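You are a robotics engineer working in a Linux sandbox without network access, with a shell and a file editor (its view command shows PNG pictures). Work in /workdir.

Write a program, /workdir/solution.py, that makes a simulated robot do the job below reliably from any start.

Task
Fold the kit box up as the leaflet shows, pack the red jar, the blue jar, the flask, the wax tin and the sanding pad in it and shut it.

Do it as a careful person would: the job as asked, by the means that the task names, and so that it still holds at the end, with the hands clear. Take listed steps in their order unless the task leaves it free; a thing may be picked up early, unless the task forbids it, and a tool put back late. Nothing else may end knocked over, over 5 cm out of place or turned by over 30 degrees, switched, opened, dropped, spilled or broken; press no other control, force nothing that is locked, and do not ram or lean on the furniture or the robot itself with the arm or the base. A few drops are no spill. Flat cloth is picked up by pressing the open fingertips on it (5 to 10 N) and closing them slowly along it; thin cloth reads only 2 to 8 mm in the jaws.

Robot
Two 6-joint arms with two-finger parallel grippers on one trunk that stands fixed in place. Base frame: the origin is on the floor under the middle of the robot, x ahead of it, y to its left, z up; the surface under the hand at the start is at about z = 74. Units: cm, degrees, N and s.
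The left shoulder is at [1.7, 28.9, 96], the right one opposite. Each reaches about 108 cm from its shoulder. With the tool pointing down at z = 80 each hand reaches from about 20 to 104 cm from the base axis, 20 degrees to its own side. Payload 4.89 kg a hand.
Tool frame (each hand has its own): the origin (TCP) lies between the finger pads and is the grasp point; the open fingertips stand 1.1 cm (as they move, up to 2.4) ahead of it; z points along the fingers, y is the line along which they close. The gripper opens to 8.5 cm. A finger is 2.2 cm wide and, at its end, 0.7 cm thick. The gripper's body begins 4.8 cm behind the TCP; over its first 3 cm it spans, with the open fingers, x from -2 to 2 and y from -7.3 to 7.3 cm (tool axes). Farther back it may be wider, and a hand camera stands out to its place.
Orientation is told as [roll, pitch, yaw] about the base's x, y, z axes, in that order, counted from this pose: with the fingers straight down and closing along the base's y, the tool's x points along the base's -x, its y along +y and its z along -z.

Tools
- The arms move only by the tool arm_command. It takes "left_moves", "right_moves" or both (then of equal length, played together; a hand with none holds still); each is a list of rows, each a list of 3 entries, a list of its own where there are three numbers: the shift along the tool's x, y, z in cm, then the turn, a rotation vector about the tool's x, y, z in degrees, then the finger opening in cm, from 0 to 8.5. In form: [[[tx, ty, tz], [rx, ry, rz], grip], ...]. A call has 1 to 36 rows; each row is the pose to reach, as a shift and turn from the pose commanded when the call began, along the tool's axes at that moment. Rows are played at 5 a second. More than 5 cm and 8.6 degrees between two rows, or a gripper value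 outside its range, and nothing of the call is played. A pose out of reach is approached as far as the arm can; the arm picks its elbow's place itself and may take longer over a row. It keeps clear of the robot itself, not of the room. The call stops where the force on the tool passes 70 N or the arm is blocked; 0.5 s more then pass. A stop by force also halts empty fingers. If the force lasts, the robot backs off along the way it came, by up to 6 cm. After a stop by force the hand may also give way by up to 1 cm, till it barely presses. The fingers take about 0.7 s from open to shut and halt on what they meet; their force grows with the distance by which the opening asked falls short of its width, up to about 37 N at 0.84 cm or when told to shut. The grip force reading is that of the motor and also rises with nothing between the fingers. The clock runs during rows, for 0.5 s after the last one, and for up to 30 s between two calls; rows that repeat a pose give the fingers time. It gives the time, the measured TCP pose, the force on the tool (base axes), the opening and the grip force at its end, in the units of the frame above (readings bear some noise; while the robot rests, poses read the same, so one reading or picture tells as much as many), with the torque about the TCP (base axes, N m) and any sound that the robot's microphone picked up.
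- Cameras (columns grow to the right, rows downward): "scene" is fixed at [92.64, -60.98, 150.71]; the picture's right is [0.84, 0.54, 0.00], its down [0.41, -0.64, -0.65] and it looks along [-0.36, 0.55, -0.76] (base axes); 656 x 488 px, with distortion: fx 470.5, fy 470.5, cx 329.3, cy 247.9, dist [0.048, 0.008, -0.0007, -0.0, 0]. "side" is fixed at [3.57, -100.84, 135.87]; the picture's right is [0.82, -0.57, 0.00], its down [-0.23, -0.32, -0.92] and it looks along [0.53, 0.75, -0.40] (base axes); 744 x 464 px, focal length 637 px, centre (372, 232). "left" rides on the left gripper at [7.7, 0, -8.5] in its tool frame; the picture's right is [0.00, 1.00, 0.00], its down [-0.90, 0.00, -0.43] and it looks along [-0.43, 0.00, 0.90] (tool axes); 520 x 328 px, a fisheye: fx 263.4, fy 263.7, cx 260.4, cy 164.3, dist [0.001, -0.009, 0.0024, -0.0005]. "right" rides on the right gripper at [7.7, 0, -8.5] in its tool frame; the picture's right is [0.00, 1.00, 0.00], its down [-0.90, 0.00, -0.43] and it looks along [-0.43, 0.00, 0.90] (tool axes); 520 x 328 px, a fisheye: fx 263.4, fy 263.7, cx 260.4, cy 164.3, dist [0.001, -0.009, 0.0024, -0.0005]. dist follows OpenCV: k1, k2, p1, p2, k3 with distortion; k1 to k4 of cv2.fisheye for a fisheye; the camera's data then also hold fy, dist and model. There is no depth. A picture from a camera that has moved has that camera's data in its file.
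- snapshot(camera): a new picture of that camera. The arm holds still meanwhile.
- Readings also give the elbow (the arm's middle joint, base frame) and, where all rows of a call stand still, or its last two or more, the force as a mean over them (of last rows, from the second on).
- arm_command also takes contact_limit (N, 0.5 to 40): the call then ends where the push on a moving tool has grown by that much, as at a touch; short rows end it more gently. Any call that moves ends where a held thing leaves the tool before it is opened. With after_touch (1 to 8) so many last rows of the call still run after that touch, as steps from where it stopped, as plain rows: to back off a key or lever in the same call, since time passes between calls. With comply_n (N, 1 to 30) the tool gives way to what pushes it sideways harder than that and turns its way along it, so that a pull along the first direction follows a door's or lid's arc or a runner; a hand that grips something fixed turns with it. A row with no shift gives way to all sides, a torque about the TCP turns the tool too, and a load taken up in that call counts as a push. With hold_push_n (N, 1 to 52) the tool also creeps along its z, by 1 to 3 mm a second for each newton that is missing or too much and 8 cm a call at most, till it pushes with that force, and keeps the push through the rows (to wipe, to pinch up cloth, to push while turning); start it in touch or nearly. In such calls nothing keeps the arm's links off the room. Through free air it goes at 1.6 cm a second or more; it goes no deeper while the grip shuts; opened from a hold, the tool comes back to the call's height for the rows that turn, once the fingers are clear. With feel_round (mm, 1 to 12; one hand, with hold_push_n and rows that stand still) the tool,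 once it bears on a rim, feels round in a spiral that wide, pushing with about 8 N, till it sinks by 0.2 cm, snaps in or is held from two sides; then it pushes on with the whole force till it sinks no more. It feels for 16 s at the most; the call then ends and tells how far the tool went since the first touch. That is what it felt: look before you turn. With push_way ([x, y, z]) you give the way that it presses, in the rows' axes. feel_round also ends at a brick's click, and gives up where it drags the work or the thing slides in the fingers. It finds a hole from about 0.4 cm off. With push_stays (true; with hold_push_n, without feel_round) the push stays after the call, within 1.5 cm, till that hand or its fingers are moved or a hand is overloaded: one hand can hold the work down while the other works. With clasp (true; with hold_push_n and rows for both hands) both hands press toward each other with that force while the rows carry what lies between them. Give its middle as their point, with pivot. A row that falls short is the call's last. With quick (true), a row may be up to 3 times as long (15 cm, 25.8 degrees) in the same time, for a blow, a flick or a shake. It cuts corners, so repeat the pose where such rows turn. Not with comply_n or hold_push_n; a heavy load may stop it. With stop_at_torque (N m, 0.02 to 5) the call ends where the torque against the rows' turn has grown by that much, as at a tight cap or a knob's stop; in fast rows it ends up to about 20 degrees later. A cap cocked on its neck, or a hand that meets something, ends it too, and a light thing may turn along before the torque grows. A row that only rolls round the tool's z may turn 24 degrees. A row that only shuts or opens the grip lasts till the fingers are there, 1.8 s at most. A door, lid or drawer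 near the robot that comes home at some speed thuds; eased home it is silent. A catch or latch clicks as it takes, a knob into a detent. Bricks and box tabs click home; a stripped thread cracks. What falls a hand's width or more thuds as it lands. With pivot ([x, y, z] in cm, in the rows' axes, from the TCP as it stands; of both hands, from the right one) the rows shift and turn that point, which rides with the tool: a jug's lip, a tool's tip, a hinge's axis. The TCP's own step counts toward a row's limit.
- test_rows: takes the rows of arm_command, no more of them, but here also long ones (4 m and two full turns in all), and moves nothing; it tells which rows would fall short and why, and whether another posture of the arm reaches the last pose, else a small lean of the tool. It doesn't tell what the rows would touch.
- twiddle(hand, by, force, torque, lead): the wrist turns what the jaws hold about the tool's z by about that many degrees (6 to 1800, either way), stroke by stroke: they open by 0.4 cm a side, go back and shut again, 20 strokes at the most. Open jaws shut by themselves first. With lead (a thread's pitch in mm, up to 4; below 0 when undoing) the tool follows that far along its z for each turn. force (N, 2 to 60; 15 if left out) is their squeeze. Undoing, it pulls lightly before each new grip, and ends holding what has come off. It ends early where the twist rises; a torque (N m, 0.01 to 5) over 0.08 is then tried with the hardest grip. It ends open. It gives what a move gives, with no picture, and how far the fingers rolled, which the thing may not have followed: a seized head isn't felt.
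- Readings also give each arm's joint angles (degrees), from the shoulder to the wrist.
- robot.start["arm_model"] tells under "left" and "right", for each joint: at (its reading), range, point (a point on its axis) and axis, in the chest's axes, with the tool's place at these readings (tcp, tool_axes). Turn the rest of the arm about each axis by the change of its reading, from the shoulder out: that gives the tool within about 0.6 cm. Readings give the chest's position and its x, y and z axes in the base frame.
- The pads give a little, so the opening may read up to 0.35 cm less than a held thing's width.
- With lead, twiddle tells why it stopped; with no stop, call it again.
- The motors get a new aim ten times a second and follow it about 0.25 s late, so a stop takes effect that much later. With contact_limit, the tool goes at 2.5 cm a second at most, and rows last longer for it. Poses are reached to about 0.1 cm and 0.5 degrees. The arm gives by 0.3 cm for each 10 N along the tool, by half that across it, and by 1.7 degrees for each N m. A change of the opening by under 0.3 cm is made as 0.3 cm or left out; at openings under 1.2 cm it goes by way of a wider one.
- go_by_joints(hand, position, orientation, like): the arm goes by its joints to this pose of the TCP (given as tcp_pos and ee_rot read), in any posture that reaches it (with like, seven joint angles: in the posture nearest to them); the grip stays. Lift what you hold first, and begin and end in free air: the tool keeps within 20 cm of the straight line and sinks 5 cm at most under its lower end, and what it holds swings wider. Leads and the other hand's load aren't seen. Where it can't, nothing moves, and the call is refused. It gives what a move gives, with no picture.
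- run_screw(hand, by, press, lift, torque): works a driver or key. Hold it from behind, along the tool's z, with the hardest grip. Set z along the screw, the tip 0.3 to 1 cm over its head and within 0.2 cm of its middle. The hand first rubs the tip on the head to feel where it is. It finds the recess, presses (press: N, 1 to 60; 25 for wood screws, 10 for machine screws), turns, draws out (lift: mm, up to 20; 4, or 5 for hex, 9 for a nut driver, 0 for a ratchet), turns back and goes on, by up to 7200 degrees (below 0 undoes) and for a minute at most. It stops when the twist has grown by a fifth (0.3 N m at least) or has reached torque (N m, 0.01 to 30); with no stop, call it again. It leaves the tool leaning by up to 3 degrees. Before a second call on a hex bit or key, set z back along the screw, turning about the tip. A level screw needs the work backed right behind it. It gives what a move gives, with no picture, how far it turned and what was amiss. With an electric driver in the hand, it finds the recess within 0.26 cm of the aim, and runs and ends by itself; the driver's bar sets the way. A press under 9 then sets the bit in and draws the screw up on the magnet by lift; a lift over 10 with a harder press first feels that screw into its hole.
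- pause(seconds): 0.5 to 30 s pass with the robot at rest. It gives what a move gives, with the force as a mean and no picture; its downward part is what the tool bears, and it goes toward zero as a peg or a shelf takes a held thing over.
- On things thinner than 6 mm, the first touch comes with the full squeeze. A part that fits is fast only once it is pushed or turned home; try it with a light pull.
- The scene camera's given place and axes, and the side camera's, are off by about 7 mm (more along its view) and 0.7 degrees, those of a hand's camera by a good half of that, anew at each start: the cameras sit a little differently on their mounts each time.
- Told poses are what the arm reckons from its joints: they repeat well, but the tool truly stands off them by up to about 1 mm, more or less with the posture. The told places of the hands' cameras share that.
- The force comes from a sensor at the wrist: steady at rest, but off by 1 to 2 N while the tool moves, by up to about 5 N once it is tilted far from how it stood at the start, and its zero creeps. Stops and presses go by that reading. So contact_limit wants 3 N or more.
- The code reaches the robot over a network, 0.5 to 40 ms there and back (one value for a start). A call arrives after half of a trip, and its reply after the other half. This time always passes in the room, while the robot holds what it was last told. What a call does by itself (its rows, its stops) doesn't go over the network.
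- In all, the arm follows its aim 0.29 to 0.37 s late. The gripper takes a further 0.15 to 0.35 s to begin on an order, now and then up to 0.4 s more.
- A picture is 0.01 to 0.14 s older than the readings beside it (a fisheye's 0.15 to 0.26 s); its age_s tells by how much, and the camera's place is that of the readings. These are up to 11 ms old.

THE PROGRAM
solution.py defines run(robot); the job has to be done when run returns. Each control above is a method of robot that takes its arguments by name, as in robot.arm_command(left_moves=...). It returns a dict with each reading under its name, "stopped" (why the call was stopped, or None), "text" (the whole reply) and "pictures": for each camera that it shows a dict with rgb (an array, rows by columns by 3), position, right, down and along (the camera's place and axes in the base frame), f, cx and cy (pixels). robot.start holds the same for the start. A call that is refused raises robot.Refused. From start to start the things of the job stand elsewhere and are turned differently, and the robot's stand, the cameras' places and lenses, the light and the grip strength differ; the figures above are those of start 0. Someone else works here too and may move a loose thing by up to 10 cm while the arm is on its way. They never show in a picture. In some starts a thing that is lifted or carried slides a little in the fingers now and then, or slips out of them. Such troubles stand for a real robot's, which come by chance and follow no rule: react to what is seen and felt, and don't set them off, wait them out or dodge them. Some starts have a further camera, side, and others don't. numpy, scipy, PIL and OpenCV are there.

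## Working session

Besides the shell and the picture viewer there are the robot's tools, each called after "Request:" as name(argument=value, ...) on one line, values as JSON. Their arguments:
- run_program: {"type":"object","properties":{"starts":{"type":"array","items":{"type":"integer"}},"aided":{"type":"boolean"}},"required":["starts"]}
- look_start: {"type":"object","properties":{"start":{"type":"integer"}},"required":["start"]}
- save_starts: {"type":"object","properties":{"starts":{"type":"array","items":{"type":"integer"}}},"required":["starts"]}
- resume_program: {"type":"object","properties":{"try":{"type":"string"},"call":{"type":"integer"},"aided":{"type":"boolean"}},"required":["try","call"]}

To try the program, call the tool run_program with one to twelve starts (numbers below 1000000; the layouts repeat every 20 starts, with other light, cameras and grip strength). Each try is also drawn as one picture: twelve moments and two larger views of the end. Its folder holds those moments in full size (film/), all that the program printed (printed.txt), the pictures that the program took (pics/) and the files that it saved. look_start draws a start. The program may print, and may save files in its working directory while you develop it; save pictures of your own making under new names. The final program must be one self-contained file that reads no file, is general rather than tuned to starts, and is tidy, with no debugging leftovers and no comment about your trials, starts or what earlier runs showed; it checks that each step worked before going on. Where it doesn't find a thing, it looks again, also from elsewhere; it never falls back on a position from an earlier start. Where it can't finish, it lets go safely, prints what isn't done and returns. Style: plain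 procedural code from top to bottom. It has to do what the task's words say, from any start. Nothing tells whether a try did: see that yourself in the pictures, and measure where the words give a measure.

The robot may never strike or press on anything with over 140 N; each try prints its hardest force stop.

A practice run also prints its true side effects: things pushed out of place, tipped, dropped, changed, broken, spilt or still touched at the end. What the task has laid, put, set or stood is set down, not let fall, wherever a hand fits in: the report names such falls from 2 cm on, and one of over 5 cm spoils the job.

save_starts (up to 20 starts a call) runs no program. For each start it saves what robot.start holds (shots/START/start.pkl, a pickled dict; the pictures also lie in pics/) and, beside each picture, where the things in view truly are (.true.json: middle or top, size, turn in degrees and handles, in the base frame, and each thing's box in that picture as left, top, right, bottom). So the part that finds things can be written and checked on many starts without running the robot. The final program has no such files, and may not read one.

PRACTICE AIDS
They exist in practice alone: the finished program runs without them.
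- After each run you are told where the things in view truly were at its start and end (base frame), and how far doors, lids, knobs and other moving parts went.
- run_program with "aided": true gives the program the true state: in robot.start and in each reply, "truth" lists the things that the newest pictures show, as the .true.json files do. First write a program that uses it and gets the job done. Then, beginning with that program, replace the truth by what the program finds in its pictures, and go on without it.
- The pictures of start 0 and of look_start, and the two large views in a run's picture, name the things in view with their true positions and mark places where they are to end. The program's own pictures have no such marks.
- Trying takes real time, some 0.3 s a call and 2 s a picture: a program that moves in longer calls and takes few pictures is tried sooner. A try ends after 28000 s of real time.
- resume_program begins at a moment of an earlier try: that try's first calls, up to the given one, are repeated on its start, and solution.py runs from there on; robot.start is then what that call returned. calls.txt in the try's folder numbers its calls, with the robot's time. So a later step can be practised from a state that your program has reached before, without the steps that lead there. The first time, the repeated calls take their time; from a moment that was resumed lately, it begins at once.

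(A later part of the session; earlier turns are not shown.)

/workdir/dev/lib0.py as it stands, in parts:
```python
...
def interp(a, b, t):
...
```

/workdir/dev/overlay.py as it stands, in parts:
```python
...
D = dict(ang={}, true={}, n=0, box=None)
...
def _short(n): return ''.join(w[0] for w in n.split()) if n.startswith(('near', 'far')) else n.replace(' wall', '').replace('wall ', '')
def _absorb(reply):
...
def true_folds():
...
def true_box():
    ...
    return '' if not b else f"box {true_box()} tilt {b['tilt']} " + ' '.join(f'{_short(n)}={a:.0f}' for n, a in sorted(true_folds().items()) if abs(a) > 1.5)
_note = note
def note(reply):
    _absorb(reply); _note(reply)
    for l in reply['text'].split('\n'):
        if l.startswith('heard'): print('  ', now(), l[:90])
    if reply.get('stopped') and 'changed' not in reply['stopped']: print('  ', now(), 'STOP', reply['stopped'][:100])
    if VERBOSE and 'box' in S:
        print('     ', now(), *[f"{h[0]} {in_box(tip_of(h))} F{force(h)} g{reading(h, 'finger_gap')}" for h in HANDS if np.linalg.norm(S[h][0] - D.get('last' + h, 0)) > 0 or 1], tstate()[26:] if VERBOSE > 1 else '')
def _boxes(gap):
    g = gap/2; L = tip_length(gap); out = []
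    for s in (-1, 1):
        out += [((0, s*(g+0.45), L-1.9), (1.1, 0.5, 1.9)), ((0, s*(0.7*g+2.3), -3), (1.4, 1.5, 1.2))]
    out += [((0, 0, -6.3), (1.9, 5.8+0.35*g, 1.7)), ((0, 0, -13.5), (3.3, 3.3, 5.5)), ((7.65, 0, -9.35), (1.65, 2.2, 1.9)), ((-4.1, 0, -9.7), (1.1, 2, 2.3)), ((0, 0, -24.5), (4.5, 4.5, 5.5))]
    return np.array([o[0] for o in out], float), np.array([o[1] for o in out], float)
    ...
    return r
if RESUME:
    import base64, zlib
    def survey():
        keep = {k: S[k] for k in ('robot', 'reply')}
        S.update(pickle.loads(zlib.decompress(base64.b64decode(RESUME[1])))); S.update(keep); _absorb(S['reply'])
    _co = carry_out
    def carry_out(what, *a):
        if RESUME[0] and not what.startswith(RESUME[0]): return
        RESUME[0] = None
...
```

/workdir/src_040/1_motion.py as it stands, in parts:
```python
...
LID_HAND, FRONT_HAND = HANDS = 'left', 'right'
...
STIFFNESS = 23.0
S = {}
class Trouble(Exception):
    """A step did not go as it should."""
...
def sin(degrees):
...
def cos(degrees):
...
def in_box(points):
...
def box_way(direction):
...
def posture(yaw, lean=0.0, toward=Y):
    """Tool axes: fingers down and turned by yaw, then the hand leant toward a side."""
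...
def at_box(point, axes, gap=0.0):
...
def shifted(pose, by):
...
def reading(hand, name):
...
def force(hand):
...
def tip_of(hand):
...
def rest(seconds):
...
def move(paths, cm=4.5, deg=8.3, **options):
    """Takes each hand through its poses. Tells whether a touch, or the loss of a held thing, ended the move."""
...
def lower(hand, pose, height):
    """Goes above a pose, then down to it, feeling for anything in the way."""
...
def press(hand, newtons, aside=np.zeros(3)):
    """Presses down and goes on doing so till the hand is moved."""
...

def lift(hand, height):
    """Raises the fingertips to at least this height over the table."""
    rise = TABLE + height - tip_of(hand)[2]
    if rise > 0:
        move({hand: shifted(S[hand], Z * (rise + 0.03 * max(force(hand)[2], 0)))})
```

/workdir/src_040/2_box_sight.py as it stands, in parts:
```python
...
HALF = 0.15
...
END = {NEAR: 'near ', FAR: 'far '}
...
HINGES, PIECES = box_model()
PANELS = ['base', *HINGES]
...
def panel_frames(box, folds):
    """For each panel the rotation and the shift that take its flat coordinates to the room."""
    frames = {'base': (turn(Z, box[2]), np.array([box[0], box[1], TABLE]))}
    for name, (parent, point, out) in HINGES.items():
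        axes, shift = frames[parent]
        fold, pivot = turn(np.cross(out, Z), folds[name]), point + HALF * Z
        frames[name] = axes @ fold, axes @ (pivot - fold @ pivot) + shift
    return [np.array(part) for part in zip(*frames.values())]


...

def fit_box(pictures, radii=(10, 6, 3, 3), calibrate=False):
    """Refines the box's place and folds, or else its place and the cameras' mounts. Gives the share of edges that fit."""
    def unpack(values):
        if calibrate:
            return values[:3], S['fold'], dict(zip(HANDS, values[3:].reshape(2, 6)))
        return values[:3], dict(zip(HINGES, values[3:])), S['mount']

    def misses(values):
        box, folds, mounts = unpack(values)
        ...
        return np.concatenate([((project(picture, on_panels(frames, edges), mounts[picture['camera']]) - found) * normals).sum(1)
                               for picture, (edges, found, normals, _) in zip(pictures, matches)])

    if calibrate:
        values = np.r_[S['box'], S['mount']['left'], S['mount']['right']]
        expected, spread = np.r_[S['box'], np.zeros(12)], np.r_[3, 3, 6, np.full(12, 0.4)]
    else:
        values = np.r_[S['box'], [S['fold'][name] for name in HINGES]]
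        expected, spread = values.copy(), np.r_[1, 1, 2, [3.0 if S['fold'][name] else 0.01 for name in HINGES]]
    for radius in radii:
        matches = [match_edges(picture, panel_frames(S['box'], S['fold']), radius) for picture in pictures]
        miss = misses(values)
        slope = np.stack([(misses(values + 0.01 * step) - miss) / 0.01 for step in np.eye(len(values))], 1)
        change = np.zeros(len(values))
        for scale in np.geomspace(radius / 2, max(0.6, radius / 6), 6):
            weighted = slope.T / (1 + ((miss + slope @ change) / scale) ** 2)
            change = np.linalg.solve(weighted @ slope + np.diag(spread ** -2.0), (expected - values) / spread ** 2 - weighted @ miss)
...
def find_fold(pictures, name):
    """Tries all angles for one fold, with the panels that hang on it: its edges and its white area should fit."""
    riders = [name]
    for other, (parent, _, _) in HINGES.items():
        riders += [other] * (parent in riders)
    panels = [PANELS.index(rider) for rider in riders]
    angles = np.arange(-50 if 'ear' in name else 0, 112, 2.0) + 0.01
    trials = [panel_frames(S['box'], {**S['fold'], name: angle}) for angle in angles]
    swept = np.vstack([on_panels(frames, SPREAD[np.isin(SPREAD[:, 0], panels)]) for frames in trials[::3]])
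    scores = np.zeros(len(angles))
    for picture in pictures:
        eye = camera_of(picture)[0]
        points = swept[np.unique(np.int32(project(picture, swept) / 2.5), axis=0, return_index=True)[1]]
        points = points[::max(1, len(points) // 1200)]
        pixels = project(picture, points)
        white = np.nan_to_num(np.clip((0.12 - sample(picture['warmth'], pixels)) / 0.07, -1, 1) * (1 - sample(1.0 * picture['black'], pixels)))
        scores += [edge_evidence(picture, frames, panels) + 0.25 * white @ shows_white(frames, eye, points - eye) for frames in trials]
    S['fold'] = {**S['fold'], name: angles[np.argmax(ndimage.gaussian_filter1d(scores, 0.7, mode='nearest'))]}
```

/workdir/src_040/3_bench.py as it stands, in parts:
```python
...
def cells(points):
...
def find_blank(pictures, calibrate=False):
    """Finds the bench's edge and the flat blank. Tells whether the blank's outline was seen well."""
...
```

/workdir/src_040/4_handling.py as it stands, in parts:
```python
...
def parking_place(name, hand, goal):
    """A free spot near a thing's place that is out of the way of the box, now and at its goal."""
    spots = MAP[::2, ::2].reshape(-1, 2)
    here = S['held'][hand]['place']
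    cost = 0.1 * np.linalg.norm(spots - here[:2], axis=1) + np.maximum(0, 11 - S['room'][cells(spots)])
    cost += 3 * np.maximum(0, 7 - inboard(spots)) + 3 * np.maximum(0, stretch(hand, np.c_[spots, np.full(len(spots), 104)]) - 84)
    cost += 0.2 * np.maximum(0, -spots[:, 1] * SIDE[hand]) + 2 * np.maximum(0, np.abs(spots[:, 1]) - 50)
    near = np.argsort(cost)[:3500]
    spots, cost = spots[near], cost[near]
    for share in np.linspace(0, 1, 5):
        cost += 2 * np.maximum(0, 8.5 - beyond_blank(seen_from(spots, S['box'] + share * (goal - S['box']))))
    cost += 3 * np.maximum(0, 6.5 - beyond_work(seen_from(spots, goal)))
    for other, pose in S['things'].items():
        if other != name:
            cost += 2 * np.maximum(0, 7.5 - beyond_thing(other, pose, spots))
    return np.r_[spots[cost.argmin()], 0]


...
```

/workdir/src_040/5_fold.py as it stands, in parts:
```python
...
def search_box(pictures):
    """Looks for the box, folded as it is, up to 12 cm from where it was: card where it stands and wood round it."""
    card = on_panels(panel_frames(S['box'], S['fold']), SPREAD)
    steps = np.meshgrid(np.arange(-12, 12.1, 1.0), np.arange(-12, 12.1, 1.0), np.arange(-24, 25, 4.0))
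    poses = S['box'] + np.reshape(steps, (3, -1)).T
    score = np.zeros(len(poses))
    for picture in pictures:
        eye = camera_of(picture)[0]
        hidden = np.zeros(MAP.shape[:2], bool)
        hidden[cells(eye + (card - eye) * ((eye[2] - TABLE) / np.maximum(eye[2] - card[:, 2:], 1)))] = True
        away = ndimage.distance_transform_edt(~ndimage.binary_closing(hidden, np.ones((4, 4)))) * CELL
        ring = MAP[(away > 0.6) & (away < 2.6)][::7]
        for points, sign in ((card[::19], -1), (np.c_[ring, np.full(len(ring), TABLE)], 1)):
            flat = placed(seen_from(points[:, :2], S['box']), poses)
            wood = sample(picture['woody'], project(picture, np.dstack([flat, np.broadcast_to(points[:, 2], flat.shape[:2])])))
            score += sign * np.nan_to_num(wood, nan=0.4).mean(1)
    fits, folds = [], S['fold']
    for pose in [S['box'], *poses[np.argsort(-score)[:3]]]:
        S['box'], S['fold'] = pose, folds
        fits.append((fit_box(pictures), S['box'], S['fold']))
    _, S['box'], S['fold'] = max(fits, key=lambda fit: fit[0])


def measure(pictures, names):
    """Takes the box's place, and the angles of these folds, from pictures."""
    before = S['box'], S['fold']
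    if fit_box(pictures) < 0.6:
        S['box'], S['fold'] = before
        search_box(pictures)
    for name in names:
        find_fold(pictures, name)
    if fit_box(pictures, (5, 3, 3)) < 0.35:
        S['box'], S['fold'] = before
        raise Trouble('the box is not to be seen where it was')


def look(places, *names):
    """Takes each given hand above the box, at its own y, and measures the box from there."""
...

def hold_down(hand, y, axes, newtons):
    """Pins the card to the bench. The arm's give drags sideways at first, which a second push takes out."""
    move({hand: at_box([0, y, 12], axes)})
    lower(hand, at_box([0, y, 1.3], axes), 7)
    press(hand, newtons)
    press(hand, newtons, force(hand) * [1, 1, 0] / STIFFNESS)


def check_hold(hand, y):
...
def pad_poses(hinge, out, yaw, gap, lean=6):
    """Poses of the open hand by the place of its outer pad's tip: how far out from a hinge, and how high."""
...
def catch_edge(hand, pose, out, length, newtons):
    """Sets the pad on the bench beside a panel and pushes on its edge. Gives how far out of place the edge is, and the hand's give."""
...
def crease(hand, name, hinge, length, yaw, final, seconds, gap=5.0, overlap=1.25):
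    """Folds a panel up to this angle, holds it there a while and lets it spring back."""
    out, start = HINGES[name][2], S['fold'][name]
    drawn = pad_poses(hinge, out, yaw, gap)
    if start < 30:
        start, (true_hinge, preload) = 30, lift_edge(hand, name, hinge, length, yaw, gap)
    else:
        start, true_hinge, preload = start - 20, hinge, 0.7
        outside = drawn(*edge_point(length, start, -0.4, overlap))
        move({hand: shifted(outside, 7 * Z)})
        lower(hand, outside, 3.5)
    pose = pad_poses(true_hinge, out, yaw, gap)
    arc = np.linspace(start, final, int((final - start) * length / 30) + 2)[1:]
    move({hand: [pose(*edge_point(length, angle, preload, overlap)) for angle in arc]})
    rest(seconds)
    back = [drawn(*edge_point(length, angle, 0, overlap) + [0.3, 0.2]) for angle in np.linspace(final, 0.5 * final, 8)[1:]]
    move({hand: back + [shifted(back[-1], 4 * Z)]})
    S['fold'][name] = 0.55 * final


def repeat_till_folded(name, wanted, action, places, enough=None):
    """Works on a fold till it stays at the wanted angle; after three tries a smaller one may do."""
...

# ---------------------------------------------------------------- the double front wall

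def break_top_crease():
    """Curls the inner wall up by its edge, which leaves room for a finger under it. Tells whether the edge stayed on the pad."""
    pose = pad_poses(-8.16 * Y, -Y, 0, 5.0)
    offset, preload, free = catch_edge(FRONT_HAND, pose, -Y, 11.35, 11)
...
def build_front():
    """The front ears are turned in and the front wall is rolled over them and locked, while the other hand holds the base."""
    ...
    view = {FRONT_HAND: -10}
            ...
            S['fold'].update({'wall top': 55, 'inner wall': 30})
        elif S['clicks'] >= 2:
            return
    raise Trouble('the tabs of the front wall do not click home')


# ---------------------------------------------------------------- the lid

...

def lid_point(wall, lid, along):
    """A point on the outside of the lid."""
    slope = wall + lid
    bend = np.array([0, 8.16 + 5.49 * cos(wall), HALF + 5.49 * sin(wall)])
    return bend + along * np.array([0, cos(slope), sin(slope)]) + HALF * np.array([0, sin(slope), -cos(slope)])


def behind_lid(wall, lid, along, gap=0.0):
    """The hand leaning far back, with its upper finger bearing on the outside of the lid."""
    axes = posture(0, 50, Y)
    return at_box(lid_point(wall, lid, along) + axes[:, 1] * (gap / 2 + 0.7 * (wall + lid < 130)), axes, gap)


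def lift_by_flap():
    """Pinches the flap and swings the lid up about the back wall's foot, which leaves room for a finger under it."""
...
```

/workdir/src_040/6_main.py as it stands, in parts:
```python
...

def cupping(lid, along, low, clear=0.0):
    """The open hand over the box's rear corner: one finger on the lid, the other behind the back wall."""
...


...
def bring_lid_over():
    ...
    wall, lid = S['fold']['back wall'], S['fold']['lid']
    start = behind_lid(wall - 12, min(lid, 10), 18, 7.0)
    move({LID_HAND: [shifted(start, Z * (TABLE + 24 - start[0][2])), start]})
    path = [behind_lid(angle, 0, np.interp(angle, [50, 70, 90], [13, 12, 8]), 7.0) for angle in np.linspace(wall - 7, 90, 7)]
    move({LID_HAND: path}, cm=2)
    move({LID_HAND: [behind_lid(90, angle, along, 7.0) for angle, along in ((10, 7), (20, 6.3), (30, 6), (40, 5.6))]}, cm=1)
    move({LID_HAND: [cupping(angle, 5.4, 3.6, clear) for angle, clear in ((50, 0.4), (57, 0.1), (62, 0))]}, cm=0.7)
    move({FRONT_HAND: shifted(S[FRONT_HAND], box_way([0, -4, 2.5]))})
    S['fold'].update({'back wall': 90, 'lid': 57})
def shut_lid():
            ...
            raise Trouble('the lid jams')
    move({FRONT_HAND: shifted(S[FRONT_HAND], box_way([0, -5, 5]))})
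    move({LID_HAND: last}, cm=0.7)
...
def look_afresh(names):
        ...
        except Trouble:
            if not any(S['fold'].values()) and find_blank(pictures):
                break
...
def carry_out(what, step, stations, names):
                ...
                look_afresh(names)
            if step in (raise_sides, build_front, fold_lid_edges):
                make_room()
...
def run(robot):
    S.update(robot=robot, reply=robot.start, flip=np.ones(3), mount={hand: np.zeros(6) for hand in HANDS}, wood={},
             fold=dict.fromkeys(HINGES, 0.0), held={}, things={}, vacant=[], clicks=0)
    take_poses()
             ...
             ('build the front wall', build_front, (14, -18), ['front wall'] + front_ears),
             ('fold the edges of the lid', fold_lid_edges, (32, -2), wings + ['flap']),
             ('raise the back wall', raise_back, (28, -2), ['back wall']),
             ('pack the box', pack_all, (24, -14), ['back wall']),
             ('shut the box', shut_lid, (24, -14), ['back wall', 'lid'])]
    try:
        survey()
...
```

View /tmp/v.png

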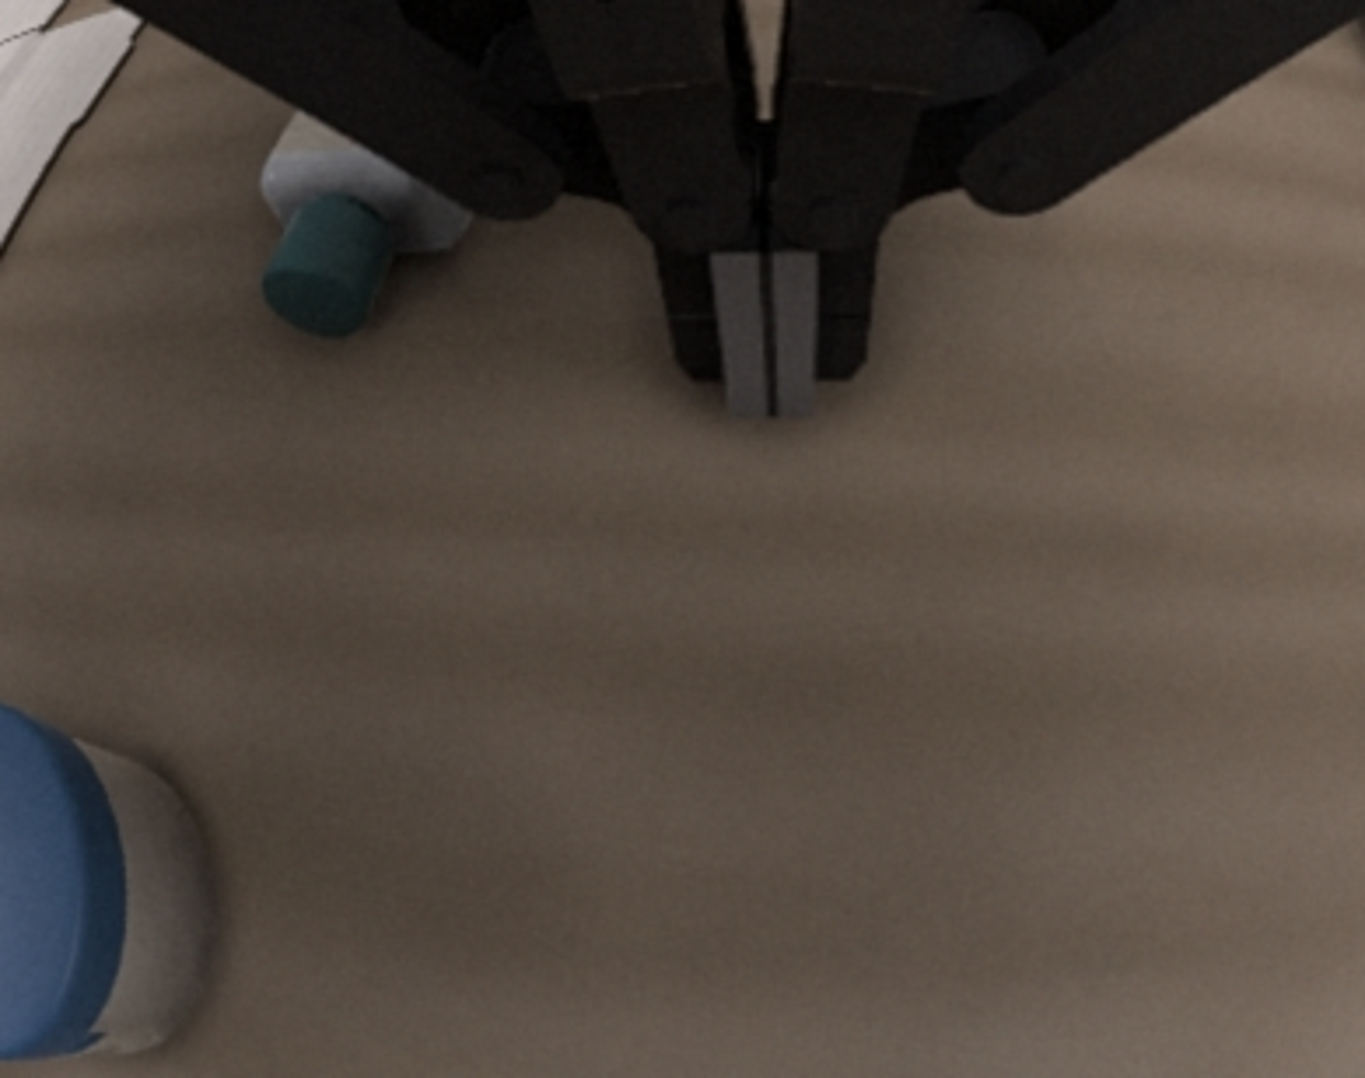

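```bash
cd /workdir; python3 - <<'E'
from PIL import Image
im=Image.open('runs/002_start0/pics/012_left.png').rotate(180).crop((30,20,420,328)).resize((1170,924),Image.BICUBIC)
im.save('/tmp/v.png')
E
```

```text
(no output)
```

View /tmp/v.png

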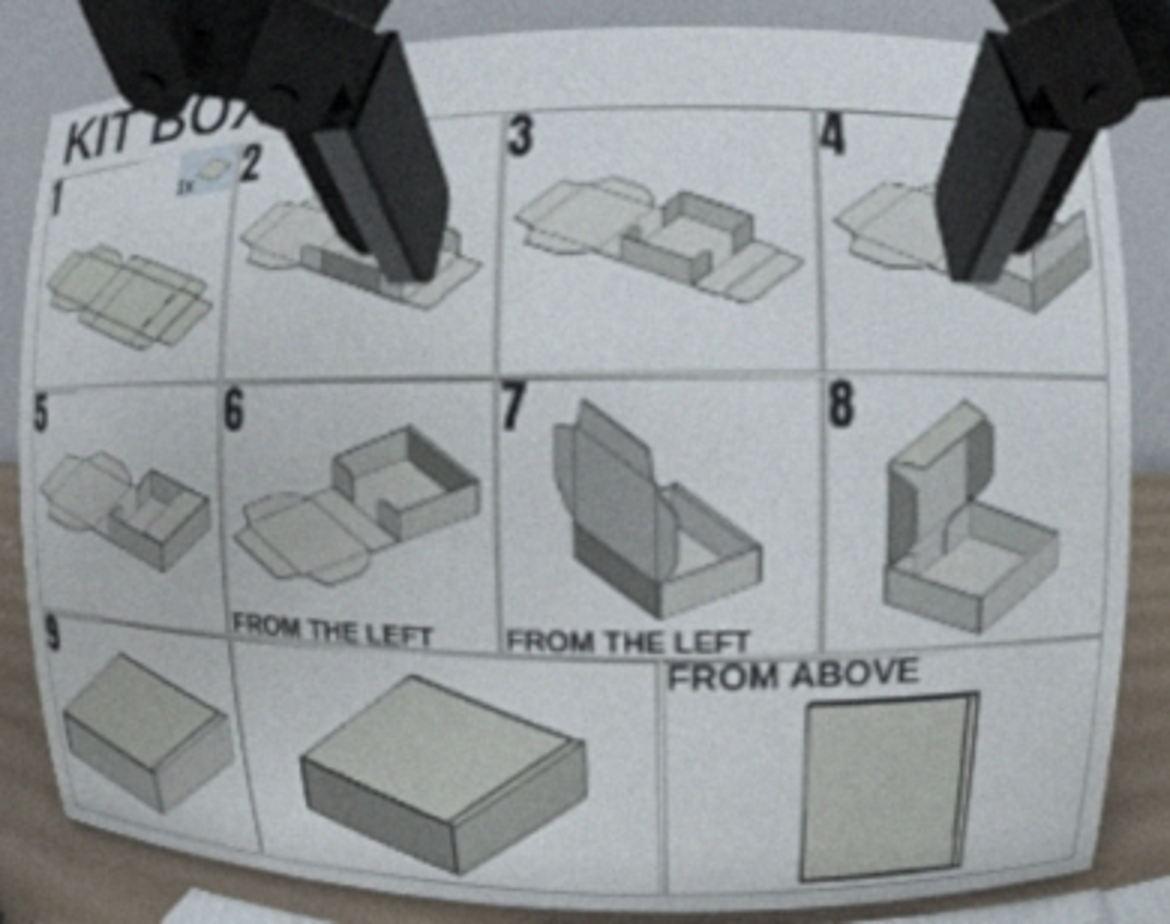

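```bash
cd /workdir
python3 - <<'E'
import re
def sub(f, a, b):
    s=open(f).read(); assert s.count(a)==1,(f,a,s.count(a)); open(f,'w').write(s.replace(a,b))
m='src/6_main.py'; v='src/2_box_sight.py'; f='src/5_fold.py'; h='src/4_handling.py'; mo='src/1_motion.py'
sub(mo,'''def lift(hand, height):''','''def let_off(hand, away):
    """Ends a press straight upward, so that the card is not dragged along, and then goes away."""
    move({hand: [shifted(S[hand], 1.1 * Z)] * 3 + [shifted(S[hand], box_way(away))]})


def lift(hand, height):''')
sub(m,"move({FRONT_HAND: shifted(S[FRONT_HAND], box_way([0, -4, 2.5]))})","let_off(FRONT_HAND, [0, -4, 2.5])")
sub(m,"move({FRONT_HAND: shifted(S[FRONT_HAND], box_way([0, -5, 5]))})","let_off(FRONT_HAND, [0, -5, 5])")
sub(v,"[3.0 if S['fold'][name] else 0.01 for name in HINGES]]","[3.0 if is_loose(name) else 0.01 for name in HINGES]]")
sub(v,'''def fit_box(''','''def is_loose(name):
    """Whether a fold's angle may have changed: it has been creased, and the locked front wall does not hold it."""
    return abs(S['fold'][name]) > 2 and name not in S['locked']


def fit_box(''')
sub(v,'''    """For each panel the rotation and the shift that take its flat coordinates to the room."""''',
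'''    """For each panel the rotation and the shift that take its flat coordinates to the room. The base or else the lid lies on the bench."""''')
sub(v,'''    return [np.array(part) for part in zip(*frames.values())]
''','''    axes, shifts = (np.array(part) for part in zip(*frames.values()))
    lying_axes, lying_shift = frames[S['lies on']]
    rock = axes[0] @ lying_axes.T
    return rock @ axes, (shifts - lying_shift) @ rock.T + shifts[0]
''')
sub(v,'''    riders = [name]
    for other, (parent, _, _) in HINGES.items():
        riders += [other] * (parent in riders)
    panels = [PANELS.index(rider) for rider in riders]
''','')
sub(v,'''    swept = np.vstack''','''    panels = np.flatnonzero(np.abs(trials[0][0] - trials[-1][0]).max((1, 2)) > 0.1)
    swept = np.vstack''')
sub(v,"Tries all angles for one fold, with the panels that hang on it: its edges and its white area should fit.","Tries all angles for one fold: the edges and the white area of the panels that it moves should fit.")
sub(m,"if not any(S['fold'].values()) and find_blank(pictures):","if not any(map(is_loose, HINGES)) and find_blank(pictures):")
sub(m,"vacant=[], clicks=0)","vacant=[], clicks=0, locked={})\n    S['lies on'] = 'base'")
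sub(f,'''        elif S['clicks'] >= 2:
            return
''','''        elif S['clicks'] >= 2:
            S['locked'] = LOCKED
            S['fold'].update(LOCKED)
            return
''')
sub(f,'''# ---------------------------------------------------------------- the double front wall
''','''# ---------------------------------------------------------------- the double front wall

LOCKED = {'front wall': 90, 'wall top': 93, 'inner wall': 86, **{end + part: 90 for end in END.values() for part in ('side', 'front ear')}}

''')
sub(f,"    if start < 30:\n","    if start < 38:\n")
sub(h,"+ np.maximum(0, 11 - S['room'][cells(spots)])\n","+ np.interp(S['room'][cells(spots)], [0, 7.5, 11], [34, 3.5, 0])\n")
E
sed -i "s/^if RESUME:/if RESUME:\n    RESUME[0] = globals().get('FROM') or RESUME[0]/" dev/overlay.py
sed -i "s/tstate()\[26:\] if VERBOSE > 1 else ''/_vstate() if VERBOSE > 1 else ''/" dev/overlay.py
python3 - <<'E'
s=open('/workdir/dev/overlay.py').read()
s=s.replace("_note = note\n","""def _vstate():
    b = D['true'].get('kit box')
    return '' if not b else f"dbox {true_box() - S['box']} tilt {b['tilt']} " + ' '.join(f'{_short(n)}={a:.0f}' for n, a in sorted(true_folds().items()) if n in ('back wall', 'lid', 'flap', 'near wing', 'far wing'))
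_note = note
""")
s=s.replace("""*[f"{h[0]} {in_box(tip_of(h))} F{force(h)} g{reading(h, 'finger_gap')}" for h in HANDS if np.linalg.norm(S[h][0] - D.get('last' + h, 0)) > 0 or 1]""",
"""*[f"{h[0]} {in_box(tip_of(h)).round(1)} F{force(h).round()}" for h in HANDS if np.linalg.norm(tip_of(h) - D.get('last' + h, 0)) > 0.15]""")
s=s.replace("def _boxes(gap):","    for h in HANDS: D['last' + h] = tip_of(h)\ndef _boxes(gap):")
open('/workdir/dev/overlay.py','w').write(s)
E
./build.sh "VERBOSE=2" runs/040_start28/state_shut_box_760.pkl; ls runs/040_start28/*.pkl | grep state; ls runs/040_start29/*.pkl | grep state
```

```text
runs/040_start28/state_build_wall_201.pkl
runs/040_start28/state_fold_lid_366.pkl
runs/040_start28/state_pack_box_532.pkl
runs/040_start28/state_raise_sides_21.pkl
runs/040_start28/state_raise_wall_470.pkl
runs/040_start28/state_shut_box_760.pkl
runs/040_start29/state_build_wall_225.pkl
runs/040_start29/state_fold_lid_436.pkl
runs/040_start29/state_pack_box_602.pkl
runs/040_start29/state_raise_sides_21.pkl
runs/040_start29/state_raise_wall_540.pkl
runs/040_start29/state_shut_box_816.pkl408 759.6 s pause

409 759.6 s snapshot
```

Request:
resume_program(try="040_start28", call=409, aided=true)

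```text
start 28: the program ran to its end; ended at 830 s after 34 calls; force stops 0; side effects: none; picture: runs/042_start28/film.png
truly, at the start (base frame, cm): kit box middle [78.1, 3.2, 74.1], turned -9.0 degrees; red jar middle [78.3, -22.6, 75.5], turned -61.0 degrees; kit box inside top [78.2, 3.4, 74.3], turned -9.0 degrees; blue jar middle [64.0, -38.3, 75.5], turned -74.0 degrees; flask middle [96.3, -22.5, 75.1], turned 76.0 degrees; wax tin middle [65.6, 42.1, 75.0], turned -30.0 degrees; sanding pad middle [82.3, 44.0, 75.1], turned -90.0 degrees; kit box inner wall middle [75.4, -13.6, 74.1], turned to -0.0 degrees (shut 90.0, open 0.0); kit box wall top middle [75.9, -10.6, 74.1], turned to -0.0 degrees (shut 90.0, open 0.0); kit box left front ear middle [64.2, -5.4, 74.1], turned to -0.0 degrees (shut 90.0, open 0.0); kit box left back ear middle [67.6, 15.8, 74.1], turned to 0.0 degrees (shut 90.0, open 0.0); kit box left lid wing middle [70.5, 26.4, 74.1], turned to 0.0 degrees (shut 90.0, open 0.0); kit box front wall middle [76.4, -7.6, 74.1], turned to -0.0 degrees (shut 90.0, open 0.0); kit box left side middle [65.9, 5.2, 74.1], turned to 0.0 degrees (shut 90.0, open 0.0); kit box right front ear middle [88.6, -9.4, 74.1], turned to -0.0 degrees (shut 90.0, open 0.0); kit box back wall middle [79.9, 14.0, 74.1], turned to -0.0 degrees (shut 90.0, open 0.0)
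truly, at the end (base frame, cm): kit box middle [71.0, 4.4, 74.1], turned -8.0 degrees; blue jar middle [76.5, 7.6, 75.8], turned -46.0 degrees; flask middle [75.1, 1.6, 75.4], turned -52.0 degrees; wax tin middle [65.4, 5.3, 75.3], turned -49.0 degrees; sanding pad middle [70.6, 9.5, 75.4], turned -12.0 degrees; yellow dish middle [62.5, 67.0, 74.7], turned -90.0 degrees; kit box left back ear middle [65.5, 13.1, 76.8], turned to 89.5 degrees (shut 90.0, open 0.0)
truly, parts that move: kit box inner wall turns from 90 (shut) to 0 (open) degrees: -0 at the start, -0 to 85.6 on the way, 85.6 at the end; kit box wall top turns from 90 (shut) to 0 (open) degrees: -0 at the start, -0 to 93.6 on the way, 93.6 at the end; kit box left front ear turns from 90 (shut) to 0 (open) degrees: -0 at the start, -0 to 89.6 on the way, 89.6 at the end; kit box left back ear turns from 90 (shut) to 0 (open) degrees: 0 at the start, 0 to 90 on the way, 89.5 at the end; kit box left lid wing turns from 90 (shut) to 0 (open) degrees: 0 at the start, 0 to 95.4 on the way, 95.3 at the end; kit box front wall turns from 90 (shut) to 0 (open) degrees: -0 at the start, -0 to 89.5 on the way, 89.5 at the end; kit box left side turns from 90 (shut) to 0 (open) degrees: 0 at the start, 0 to 91.3 on the way, 91.3 at the end; kit box right front ear turns from 90 (shut) to 0 (open) degrees: -0 at the start, -0 to -0 on the way, -0 at the end
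The box is folded, packed and shut.
```

```bash
cd /workdir; cut -c1-170 runs/042_start28/log.txt | sed 's/^ *//' | sed -n 3,36p
```

```text
t764 look1 err [-0.17  0.16 -0.38] top:76/94 inner:93/86 flap:45/58 lid:10/-0
t767 r [ -3.  -11.7  14.1] F[ 0.  2. -1.] dbox [ 0.17 -0.16  0.38] tilt 0 back=36 fw=97 flap=58 lid=-0 nw=95
t768 r [-3.  -8.6  9.1] F[ 0.  2. -1.] dbox [ 0.17 -0.16  0.38] tilt 0 back=36 fw=97 flap=58 lid=-0 nw=95
t770 r [-3.  -8.6  5.1] F[-0.  2. -1.] dbox [ 0.17 -0.16  0.38] tilt 0 back=36 fw=97 flap=58 lid=-0 nw=95
t772 r [-3.  -8.7  4.2] F[-2.  2. 18.] dbox [ 0.17 -0.16  0.38] tilt 0 back=36 fw=97 flap=58 lid=-0 nw=95
. t772 press tip [-2.98 -8.67  4.22] F [-2.2  1.7 17.8] g 3.33 top=94 inner=86 front=90 back=36 flap=58
t776 l [-0.  31.9  7.6] F[1. 0. 1.] dbox [ 0.17 -0.16  0.38] tilt 0 back=36 fw=97 flap=58 lid=-0 nw=95
t780 l [ 0.  11.  10.4] F[2. 1. 1.] dbox [ 0.17 -0.16  0.38] tilt 0 back=85 fw=97 flap=58 lid=5 nw=95
t782 l [0.1 7.  7.3] F[1. 3. 2.] dbox [ 0.17 -0.16  0.38] tilt 0 back=90 fw=97 flap=58 lid=37 nw=95
t784 l [-0.   5.9  6. ] F[2. 2. 2.] dbox [ 0.17 -0.16  0.38] tilt 0 back=90 fw=97 flap=58 lid=59 nw=95
t785 r [ -3.1 -12.7   5.9] F[ 0.  1. -1.] dbox [ 0.17 -0.26  0.38] tilt 0 back=90 fw=97 flap=58 lid=60 nw=95
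t789 r [  0.1 -14.9  20.1] F[ 0.  1. -1.] dbox [ 0.17 -0.26  0.38] tilt 0 back=90 fw=97 flap=58 lid=59 nw=95
t790 dbox [ 0.17 -0.26  0.38] tilt 0 back=90 fw=97 flap=58 lid=59 nw=95
t790 look2 err [-0.14 -0.08 -0.24] top:76/94 inner:93/86 lid:57/59
t793 r [  0.1 -11.    9.5] F[ 0.  0. -1.] dbox [ 0.14 -0.02  0.24] tilt 0 back=90 fw=97 flap=58 lid=59 nw=95
t796 r [-0.  -7.7  6.3] F[ 0. -2. -0.] dbox [ 0.14 -0.02  0.24] tilt 0 back=90 fw=97 flap=96 lid=60 nw=95
t798 r [ 0.  -7.8  5.8] F[-2. -2. 10.] dbox [ 0.14 -0.02  0.24] tilt 0 back=90 fw=97 flap=95 lid=60 nw=95
. t798 press tip [ 0.01 -7.75  5.82] F [-2.3 -1.9  9.6] g 0.0 top=94 inner=86 front=90 back=90 flap=95 lid=60
t800 l [-0.   6.   6.1] F[-0.  4. 10.] dbox [ 0.14 -0.02  0.24] tilt 0 back=90 fw=97 flap=95 lid=60 nw=95
t801 l [-0.   5.9  5.7] F[2. 3. 8.] dbox [ 0.14 -0.02  0.24] tilt 0 back=90 fw=97 flap=104 lid=66 nw=95
t802 l [-0.1  5.8  5.3] F[2. 2. 5.] dbox [ 0.14 -0.02  0.24] tilt 0 back=90 fw=97 flap=107 lid=74 nw=95
t804 l [-0.   5.7  5.2] F[-1.  2.  7.] dbox [ 0.14 -0.02  0.24] tilt 0 back=87 fw=97 flap=101 lid=82 nw=95
t806 l [-0.   5.7  5. ] F[1. 2. 3.] r [ -0.1 -12.6  10.2] F[ 0.  0. -1.] dbox [ 0.14 -0.02  0.24] tilt 0 back=88 fw=97 flap=93 lid=84 nw=95
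t808 l [-0.   5.3  4.3] F[1. 1. 3.] dbox [ 0.14 -0.02  0.24] tilt 0 back=90 fw=96 flap=93 lid=92 nw=95
t812 dbox [ 0.14 -0.02  0.24] tilt 0 back=90 fw=96 flap=93 lid=92 nw=95
t814 l [-0.1  8.2 12.3] F[ 0. -1. -1.] dbox [ 0.14 -0.02  0.24] tilt 0 back=88 fw=96 flap=85 lid=94 nw=95
t818 dbox [ 0.14 -0.02  0.24] tilt 0 back=88 fw=96 flap=85 lid=94 nw=95
t822 l [ 0.5 14.  24. ] F[ 0. -0. -0.] r [  0.6 -14.   24. ] F[ 1. -0. -0.] dbox [ 0.14 -0.02  0.24] tilt 0 back=88 fw=96 flap=85 lid=94 nw=95
t823 dbox [ 0.14 -0.02  0.24] tilt 0 back=88 fw=96 flap=85 lid=94 nw=95
t823 look3 err [-0.15  0.08 -0.21] top:76/94 inner:93/86 back:87/88 fw:102/96 lid:94/94
t823 carry_out shut the box box [71.   4.4 -8. ] tilt 0 back=88 fbe=90 fs=90 fw=96 flap=85 front=90 inner=86 lid=94 nbe=90 nfe=90 ns=91 nw=95 top=94
t827 l [-24.   34.5  30. ] F[-0. -1. -1.] dbox [ 0.15 -0.08  0.21] tilt 0 back=88 fw=96 flap=85 lid=94 nw=95
t830 r [-12.  -48.7  30.1] F[ 1. -0. -0.] dbox [ 0.15 -0.08  0.21] tilt 0 back=88 fw=96 flap=85 lid=94 nw=95
The box is folded, packed and shut.
```

```bash
cd /workdir; python3 - <<'E'
s=open('src/5_fold.py').read()
i=s.index('# ---------------------------------------------------------------- the lid')
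s=s[:i]+'''# ---------------------------------------------------------------- the back wall and the lid

BACK_HINGE, LID_REACH = 8.16 * Y, 25.42


def along_lid(radius, angle):
    return radius * np.array([cos(angle), sin(angle)])


def lift_lid():
    """Lifts the flat lid by its end with a light push toward the back wall's foot, which leaves room for a finger under it."""
    offset, preload, free = catch_edge(LID_HAND, pad_poses(BACK_HINGE, Y, 0, 5.0), Y, LID_REACH, 9)
    pose = pad_poses(BACK_HINGE + offset * Y, Y, 0, 5.0)

    def lifted(angle):
        return pose(*along_lid(LID_REACH - preload - 0.012 * angle, angle))

    for a in (3, 8, 15, 22, 30, 38, 46, 55):
        move({LID_HAND: [lifted(angle) for angle in np.linspace(a - 3, a, 2)]}, cm=1.0)
    rest(2)
    for a in (45, 35, 25):
        move({LID_HAND: [lifted(angle) for angle in np.linspace(a + 5, a, 2)]}, cm=1.5)
    move({LID_HAND: [pose(*along_lid(LID_REACH + 1.5, 23)), pose(*along_lid(LID_REACH + 2.5, 30))]}, cm=1.0)
    S['fold']['back wall'] = 18


def push_lid_up():
    """With a finger under the lid's end, swings it up till the back wall stands against the ears."""
    pose = pad_poses(BACK_HINGE, Y, 0, 6.0, 45)

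    def under(angle, overlap=2.6):
        return pose(*along_lid(LID_REACH, angle) - along_lid(overlap, max(angle, 45)))

    start = S['fold']['back wall'] - 4
    outside = shifted(under(start), box_way(4.5 * Y))
    move({LID_HAND: [shifted(outside, 9 * Z), outside]}, cm=2.5)
    move({LID_HAND: [under(angle) for angle in np.linspace(start, 100, 18)]}, cm=1.5)
    rest(4)
    move({LID_HAND: [under(angle) for angle in np.linspace(90, 30, 9)] + [shifted(under(30), box_way(5 * Y))]}, cm=1.5)
    S['fold']['back wall'] = 37


def raise_back():
    """The back wall is creased up, with the lid flat, while the front hand holds the base."""
    hold_down(FRONT_HAND, 3.2, posture(0, 25, -Y), 35)
    view = {LID_HAND: 24}
    look(view)
    check_hold(FRONT_HAND, 3.2)
    repeat_till_folded('back wall', 11, lift_lid, view)
    repeat_till_folded('back wall', 29, push_lid_up, view)
    let_off(FRONT_HAND, 10 * Z)


def rock_onto_lid():
    """Tilts the whole box back till its lid lies on the bench, where the edges can be creased."""
    start = S['fold']['back wall'] + 18 if S['lies on'] == 'base' else 40
    path = [at_box([0, *along_lid(7.6, angle) + [8.16, 0.3]], posture(90, 18, -Y)) for angle in np.linspace(start, 8, 8)]
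    move({FRONT_HAND: [shifted(path[0], 9 * Z), path[0]]}, cm=2.5)
    S['lies on'] = 'lid'
    if move({FRONT_HAND: path}, cm=0.5, contact_limit=12):
        raise Trouble('the lid does not go down')


def fold_lid_edges():
    """The wings are folded square. The flap gets a weaker crease, so that it will bear on the front wall and keep the lid shut."""
    rock_onto_lid()
    pin(FRONT_HAND, 43)
    view = {LID_HAND: 28}
    look(view, 'back wall')
    check_hold(FRONT_HAND, 15.7)
    for sx, end in END.items():
        repeat_till_folded(end + 'wing', 84, lambda: crease(LID_HAND, end + 'wing', 9.22 * sx * X + 24 * Y, 4.65, -90, 168, 4,
                                                            overlap=1.9), view)
    repeat_till_folded('flap', 40, lambda: crease(LID_HAND, 'flap', 28.96 * Y, 4.6, 0, 110, 1, gap=4.0), view)
    let_off(FRONT_HAND, [0, -2, 19])


def rock_onto_base():
    """Pinches the flap and swings the lid up with it, so that the box settles on its base."""
    def pose(angle, gap, out=1.6):
        axes = posture(0, min(angle + S['fold']['flap'] - 82, 25), -Y)
        return at_box(np.array([0, *along_lid(21, angle)]) + [0, 8.16, HALF] - out * axes[:, 2], axes, gap)

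    if S['lies on'] == 'lid':
        move({LID_HAND: pose(0, 3.5, 8)})
        if move({LID_HAND: pose(0, 3.5)}, cm=1.0, contact_limit=10):
            raise Trouble('the fingers did not get round the flap')
        end = S['fold']['back wall']
        move({LID_HAND: [pose(0, 0)] * 3})
        move({LID_HAND: [pose(angle, 0) for angle in np.linspace(0, end, 12)[1:]]}, cm=1.0)
        move({LID_HAND: [pose(end, 5)] * 3 + [pose(end, 5, 7)]})
        S['lies on'] = 'base'
        look({LID_HAND: 24, FRONT_HAND: -14}, 'back wall')
    if S['lies on'] == 'lid':
        raise Trouble('the box does not stand on its base')
'''
s=s.replace('''def hold_down(hand, y, axes, newtons):
    """Pins the card to the bench. The arm's give drags sideways at first, which a second push takes out."""
    move({hand: at_box([0, y, 12], axes)})
    lower(hand, at_box([0, y, 1.3], axes), 7)
    press(hand, newtons)
    press(hand, newtons, force(hand) * [1, 1, 0] / STIFFNESS)
''','''def pin(hand, newtons):
    """Pins the card to the bench. The arm's give drags sideways at first, which a second push takes out."""
    press(hand, newtons)
    press(hand, newtons, force(hand) * [1, 1, 0] / STIFFNESS)


def hold_down(hand, y, axes, newtons):
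    move({hand: at_box([0, y, 12], axes)})
    lower(hand, at_box([0, y, 1.3], axes), 7)
    pin(hand, newtons)
''')
s=s.replace('''    for pose in [S['box'], *poses[np.argsort(-score)[:3]]]:
        S['box'], S['fold'] = pose, folds
        fits.append((fit_box(pictures), S['box'], S['fold']))
    _, S['box'], S['fold'] = max(fits, key=lambda fit: fit[0])
''','''    guesses = [(pose, S['lies on']) for pose in [S['box'], *poses[np.argsort(-score)[:3]]]]
    if folds['back wall'] > 20 and folds['lid'] < 20:
        guesses.append((S['box'], 'lid' if S['lies on'] == 'base' else 'base'))
    for S['box'], S['lies on'] in guesses:
        S['fold'] = folds
        fits.append((fit_box(pictures), S['box'], S['fold'], S['lies on']))
    _, S['box'], S['fold'], S['lies on'] = max(fits, key=lambda fit: fit[0])
''')
s=s.replace('''    before = S['box'], S['fold']
    if fit_box(pictures) < 0.6:
        S['box'], S['fold'] = before
''','''    before = {key: S[key] for key in ('box', 'fold', 'lies on')}
    if fit_box(pictures) < 0.6:
        S.update(before)
''').replace('''        S['box'], S['fold'] = before
        raise Trouble('the box is not''','''        S.update(before)
        raise Trouble('the box is not''')
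open('src/5_fold.py','w').write(s)

s=open('src/6_main.py').read()
s=s.replace('''def cupping(''','''def lid_point(wall, lid, along):
    """A point on the outside of the lid."""
    slope = wall + lid
    bend = np.array([0, 8.16 + 5.49 * cos(wall), HALF + 5.49 * sin(wall)])
    return bend + along * np.array([0, cos(slope), sin(slope)]) + HALF * np.array([0, sin(slope), -cos(slope)])


def behind_lid(wall, lid, along):
    """The open hand leaning far back, with its upper finger bearing on the outside of the lid."""
    axes = posture(0, 50, Y)
    return at_box(lid_point(wall, lid, along) + axes[:, 1] * (3.5 + 0.7 * (wall + lid < 130)), axes, 7.0)


def cupping(''',1)
s=s.replace("18, 7.0)","18)").replace("[13, 12, 8]), 7.0)","[13, 12, 8]))").replace("along, 7.0) for","along) for")
s=s.replace("if step in (raise_sides, build_front, fold_lid_edges):","if step in (raise_sides, build_front, raise_back, fold_lid_edges):")
s=s.replace('''             ('fold the edges of the lid', fold_lid_edges, (32, -2), wings + ['flap']),
             ('raise the back wall', raise_back, (28, -2), ['back wall']),
''','''             ('raise the back wall', raise_back, (28, -2), ['back wall']),
             ('fold the edges of the lid', fold_lid_edges, (28, -2), ['back wall', *wings, 'flap']),
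             ('stand the box on its base', rock_onto_base, (28, -10), ['back wall']),
''')
open('src/6_main.py','w').write(s)
E
grep -n "behind_lid" src/*.py; grep -n "what=" build.sh; ./build.sh "VERBOSE=2;FROM='raise the back';STOP_AT='pack'" runs/040_start28/state_fold_lid_366.pkl
```

```text
src/6_main.py:83:def behind_lid(wall, lid, along):
src/6_main.py:109:    start = behind_lid(wall - 12, min(lid, 10), 18)
src/6_main.py:111:    path = [behind_lid(angle, 0, np.interp(angle, [50, 70, 90], [13, 12, 8])) for angle in np.linspace(wall - 7, 90, 7)]
src/6_main.py:113:    move({LID_HAND: [behind_lid(90, angle, along) for angle, along in ((10, 7), (20, 6.3), (30, 6), (40, 5.6))]}, cm=1)
11:what={'sides':'raise the sides','lid':'fold','box':w[1],'wall':'build' if w[1]=='build' else 'raise the back'}[w[2]]183 366.1 s pause

184 366.1 s snapshot
```

```bash
cd /workdir; python3 - <<'E'
s=open('/workdir/dev/overlay.py').read()
s=s.replace("S.update(keep); _absorb(S['reply'])","""S.update(keep); _absorb(S['reply'])
        if not S['locked'] and S['clicks'] >= 2:
            S['locked'] = LOCKED; S['fold'].update(LOCKED)
            if globals().get('FROM'): S['fold'].update(dict.fromkeys(['back wall', 'lid', 'flap', 'near wing', 'far wing'], 0.0))""")
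open('/workdir/dev/overlay.py','w').write(s)
E
./build.sh "VERBOSE=2;FROM='raise the back';STOP_AT='pack'" runs/040_start28/state_fold_lid_366.pkl; python3 -m pyflakes solution.py 2>/dev/null | head
```

```text
183 366.1 s pause

184 366.1 s snapshot
```

Request:
resume_program(try="040_start28", call=184, aided=true)

```text
start 28: the program ran to its end; ended at 587 s after 127 calls; force stops 0; side effects: none; picture: runs/043_start28/film.png
truly, at the start (base frame, cm): kit box middle [78.1, 3.2, 74.1], turned -9.0 degrees; red jar middle [78.3, -22.6, 75.5], turned -61.0 degrees; kit box inside top [78.2, 3.4, 74.3], turned -9.0 degrees; blue jar middle [64.0, -38.3, 75.5], turned -74.0 degrees; flask middle [96.3, -22.5, 75.1], turned 76.0 degrees; wax tin middle [65.6, 42.1, 75.0], turned -30.0 degrees; sanding pad middle [82.3, 44.0, 75.1], turned -90.0 degrees; kit box inner wall middle [75.4, -13.6, 74.1], turned to -0.0 degrees (shut 90.0, open 0.0); kit box wall top middle [75.9, -10.6, 74.1], turned to -0.0 degrees (shut 90.0, open 0.0); kit box left front ear middle [64.2, -5.4, 74.1], turned to -0.0 degrees (shut 90.0, open 0.0); kit box left back ear middle [67.6, 15.8, 74.1], turned to 0.0 degrees (shut 90.0, open 0.0); kit box left lid wing middle [70.5, 26.4, 74.1], turned to 0.0 degrees (shut 90.0, open 0.0); kit box front wall middle [76.4, -7.6, 74.1], turned to -0.0 degrees (shut 90.0, open 0.0); kit box left side middle [65.9, 5.2, 74.1], turned to 0.0 degrees (shut 90.0, open 0.0); kit box right front ear middle [88.6, -9.4, 74.1], turned to -0.0 degrees (shut 90.0, open 0.0); kit box back wall middle [79.9, 14.0, 74.1], turned to -0.0 degrees (shut 90.0, open 0.0)
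truly, at the end (base frame, cm): kit box middle [71.1, 4.8, 74.1], turned -9.0 degrees; red jar middle [78.3, -22.6, 75.5], turned -61.0 degrees; kit box inside top [71.1, 4.9, 74.3], turned -9.0 degrees; blue jar middle [64.0, -38.3, 75.5], turned -74.0 degrees; flask middle [96.3, -22.5, 75.1], turned 76.0 degrees; wax tin middle [65.6, 42.1, 75.0], turned -30.0 degrees; sanding pad middle [82.1, 48.2, 75.1], turned 0.0 degrees; kit box lid flap middle [74.7, 28.4, 89.1], turned to 56.9 degrees (shut 90.0, open 0.0); kit box wall top middle [69.9, -3.0, 79.6], turned to 93.6 degrees (shut 90.0, open 0.0); kit box lid middle [73.9, 23.3, 81.5], turned to 20.9 degrees (shut 90.0, open 0.0); kit box right lid wing middle [82.6, 20.8, 83.3], turned to 95.5 degrees (shut 90.0, open 0.0); kit box left lid wing middle [64.8, 23.5, 83.3], turned to 94.7 degrees (shut 90.0, open 0.0); kit box front wall middle [69.9, -3.3, 76.9], turned to 89.5 degrees (shut 90.0, open 0.0); kit box inner wall middle [70.0, -2.6, 76.9], turned to 85.6 degrees (shut 90.0, open 0.0); kit box right front ear middle [76.6, -4.0, 76.9], turned to 89.6 degrees (shut 90.0, open 0.0); kit box left front ear middle [63.4, -2.0, 76.8], turned to 89.6 degrees (shut 90.0, open 0.0)
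truly, parts that move: kit box inner wall turns from 90 (shut) to 0 (open) degrees: -0 at the start, -0 to 108.6 on the way, 85.6 at the end; kit box wall top turns from 90 (shut) to 0 (open) degrees: -0 at the start, -0 to 98 on the way, 93.6 at the end; kit box left front ear turns from 90 (shut) to 0 (open) degrees: -0 at the start, -64.4 to 152.9 on the way, 89.6 at the end; kit box left back ear turns from 90 (shut) to 0 (open) degrees: 0 at the start, -64.3 to 152.2 on the way, 86.8 at the end; kit box left lid wing turns from 90 (shut) to 0 (open) degrees: 0 at the start, 0 to 163.6 on the way, 94.7 at the end; kit box front wall turns from 90 (shut) to 0 (open) degrees: -0 at the start, -0 to 90.5 on the way, 89.5 at the end; kit box left side turns from 90 (shut) to 0 (open) degrees: 0 at the start, 0 to 156.7 on the way, 91.3 at the end; kit box right front ear turns from 90 (shut) to 0 (open) degrees: -0 at the start, -51.9 to 151.1 on the way, 89.6 at the end
Giving up: stop here. Still to do: pack the box, shut the box.
```

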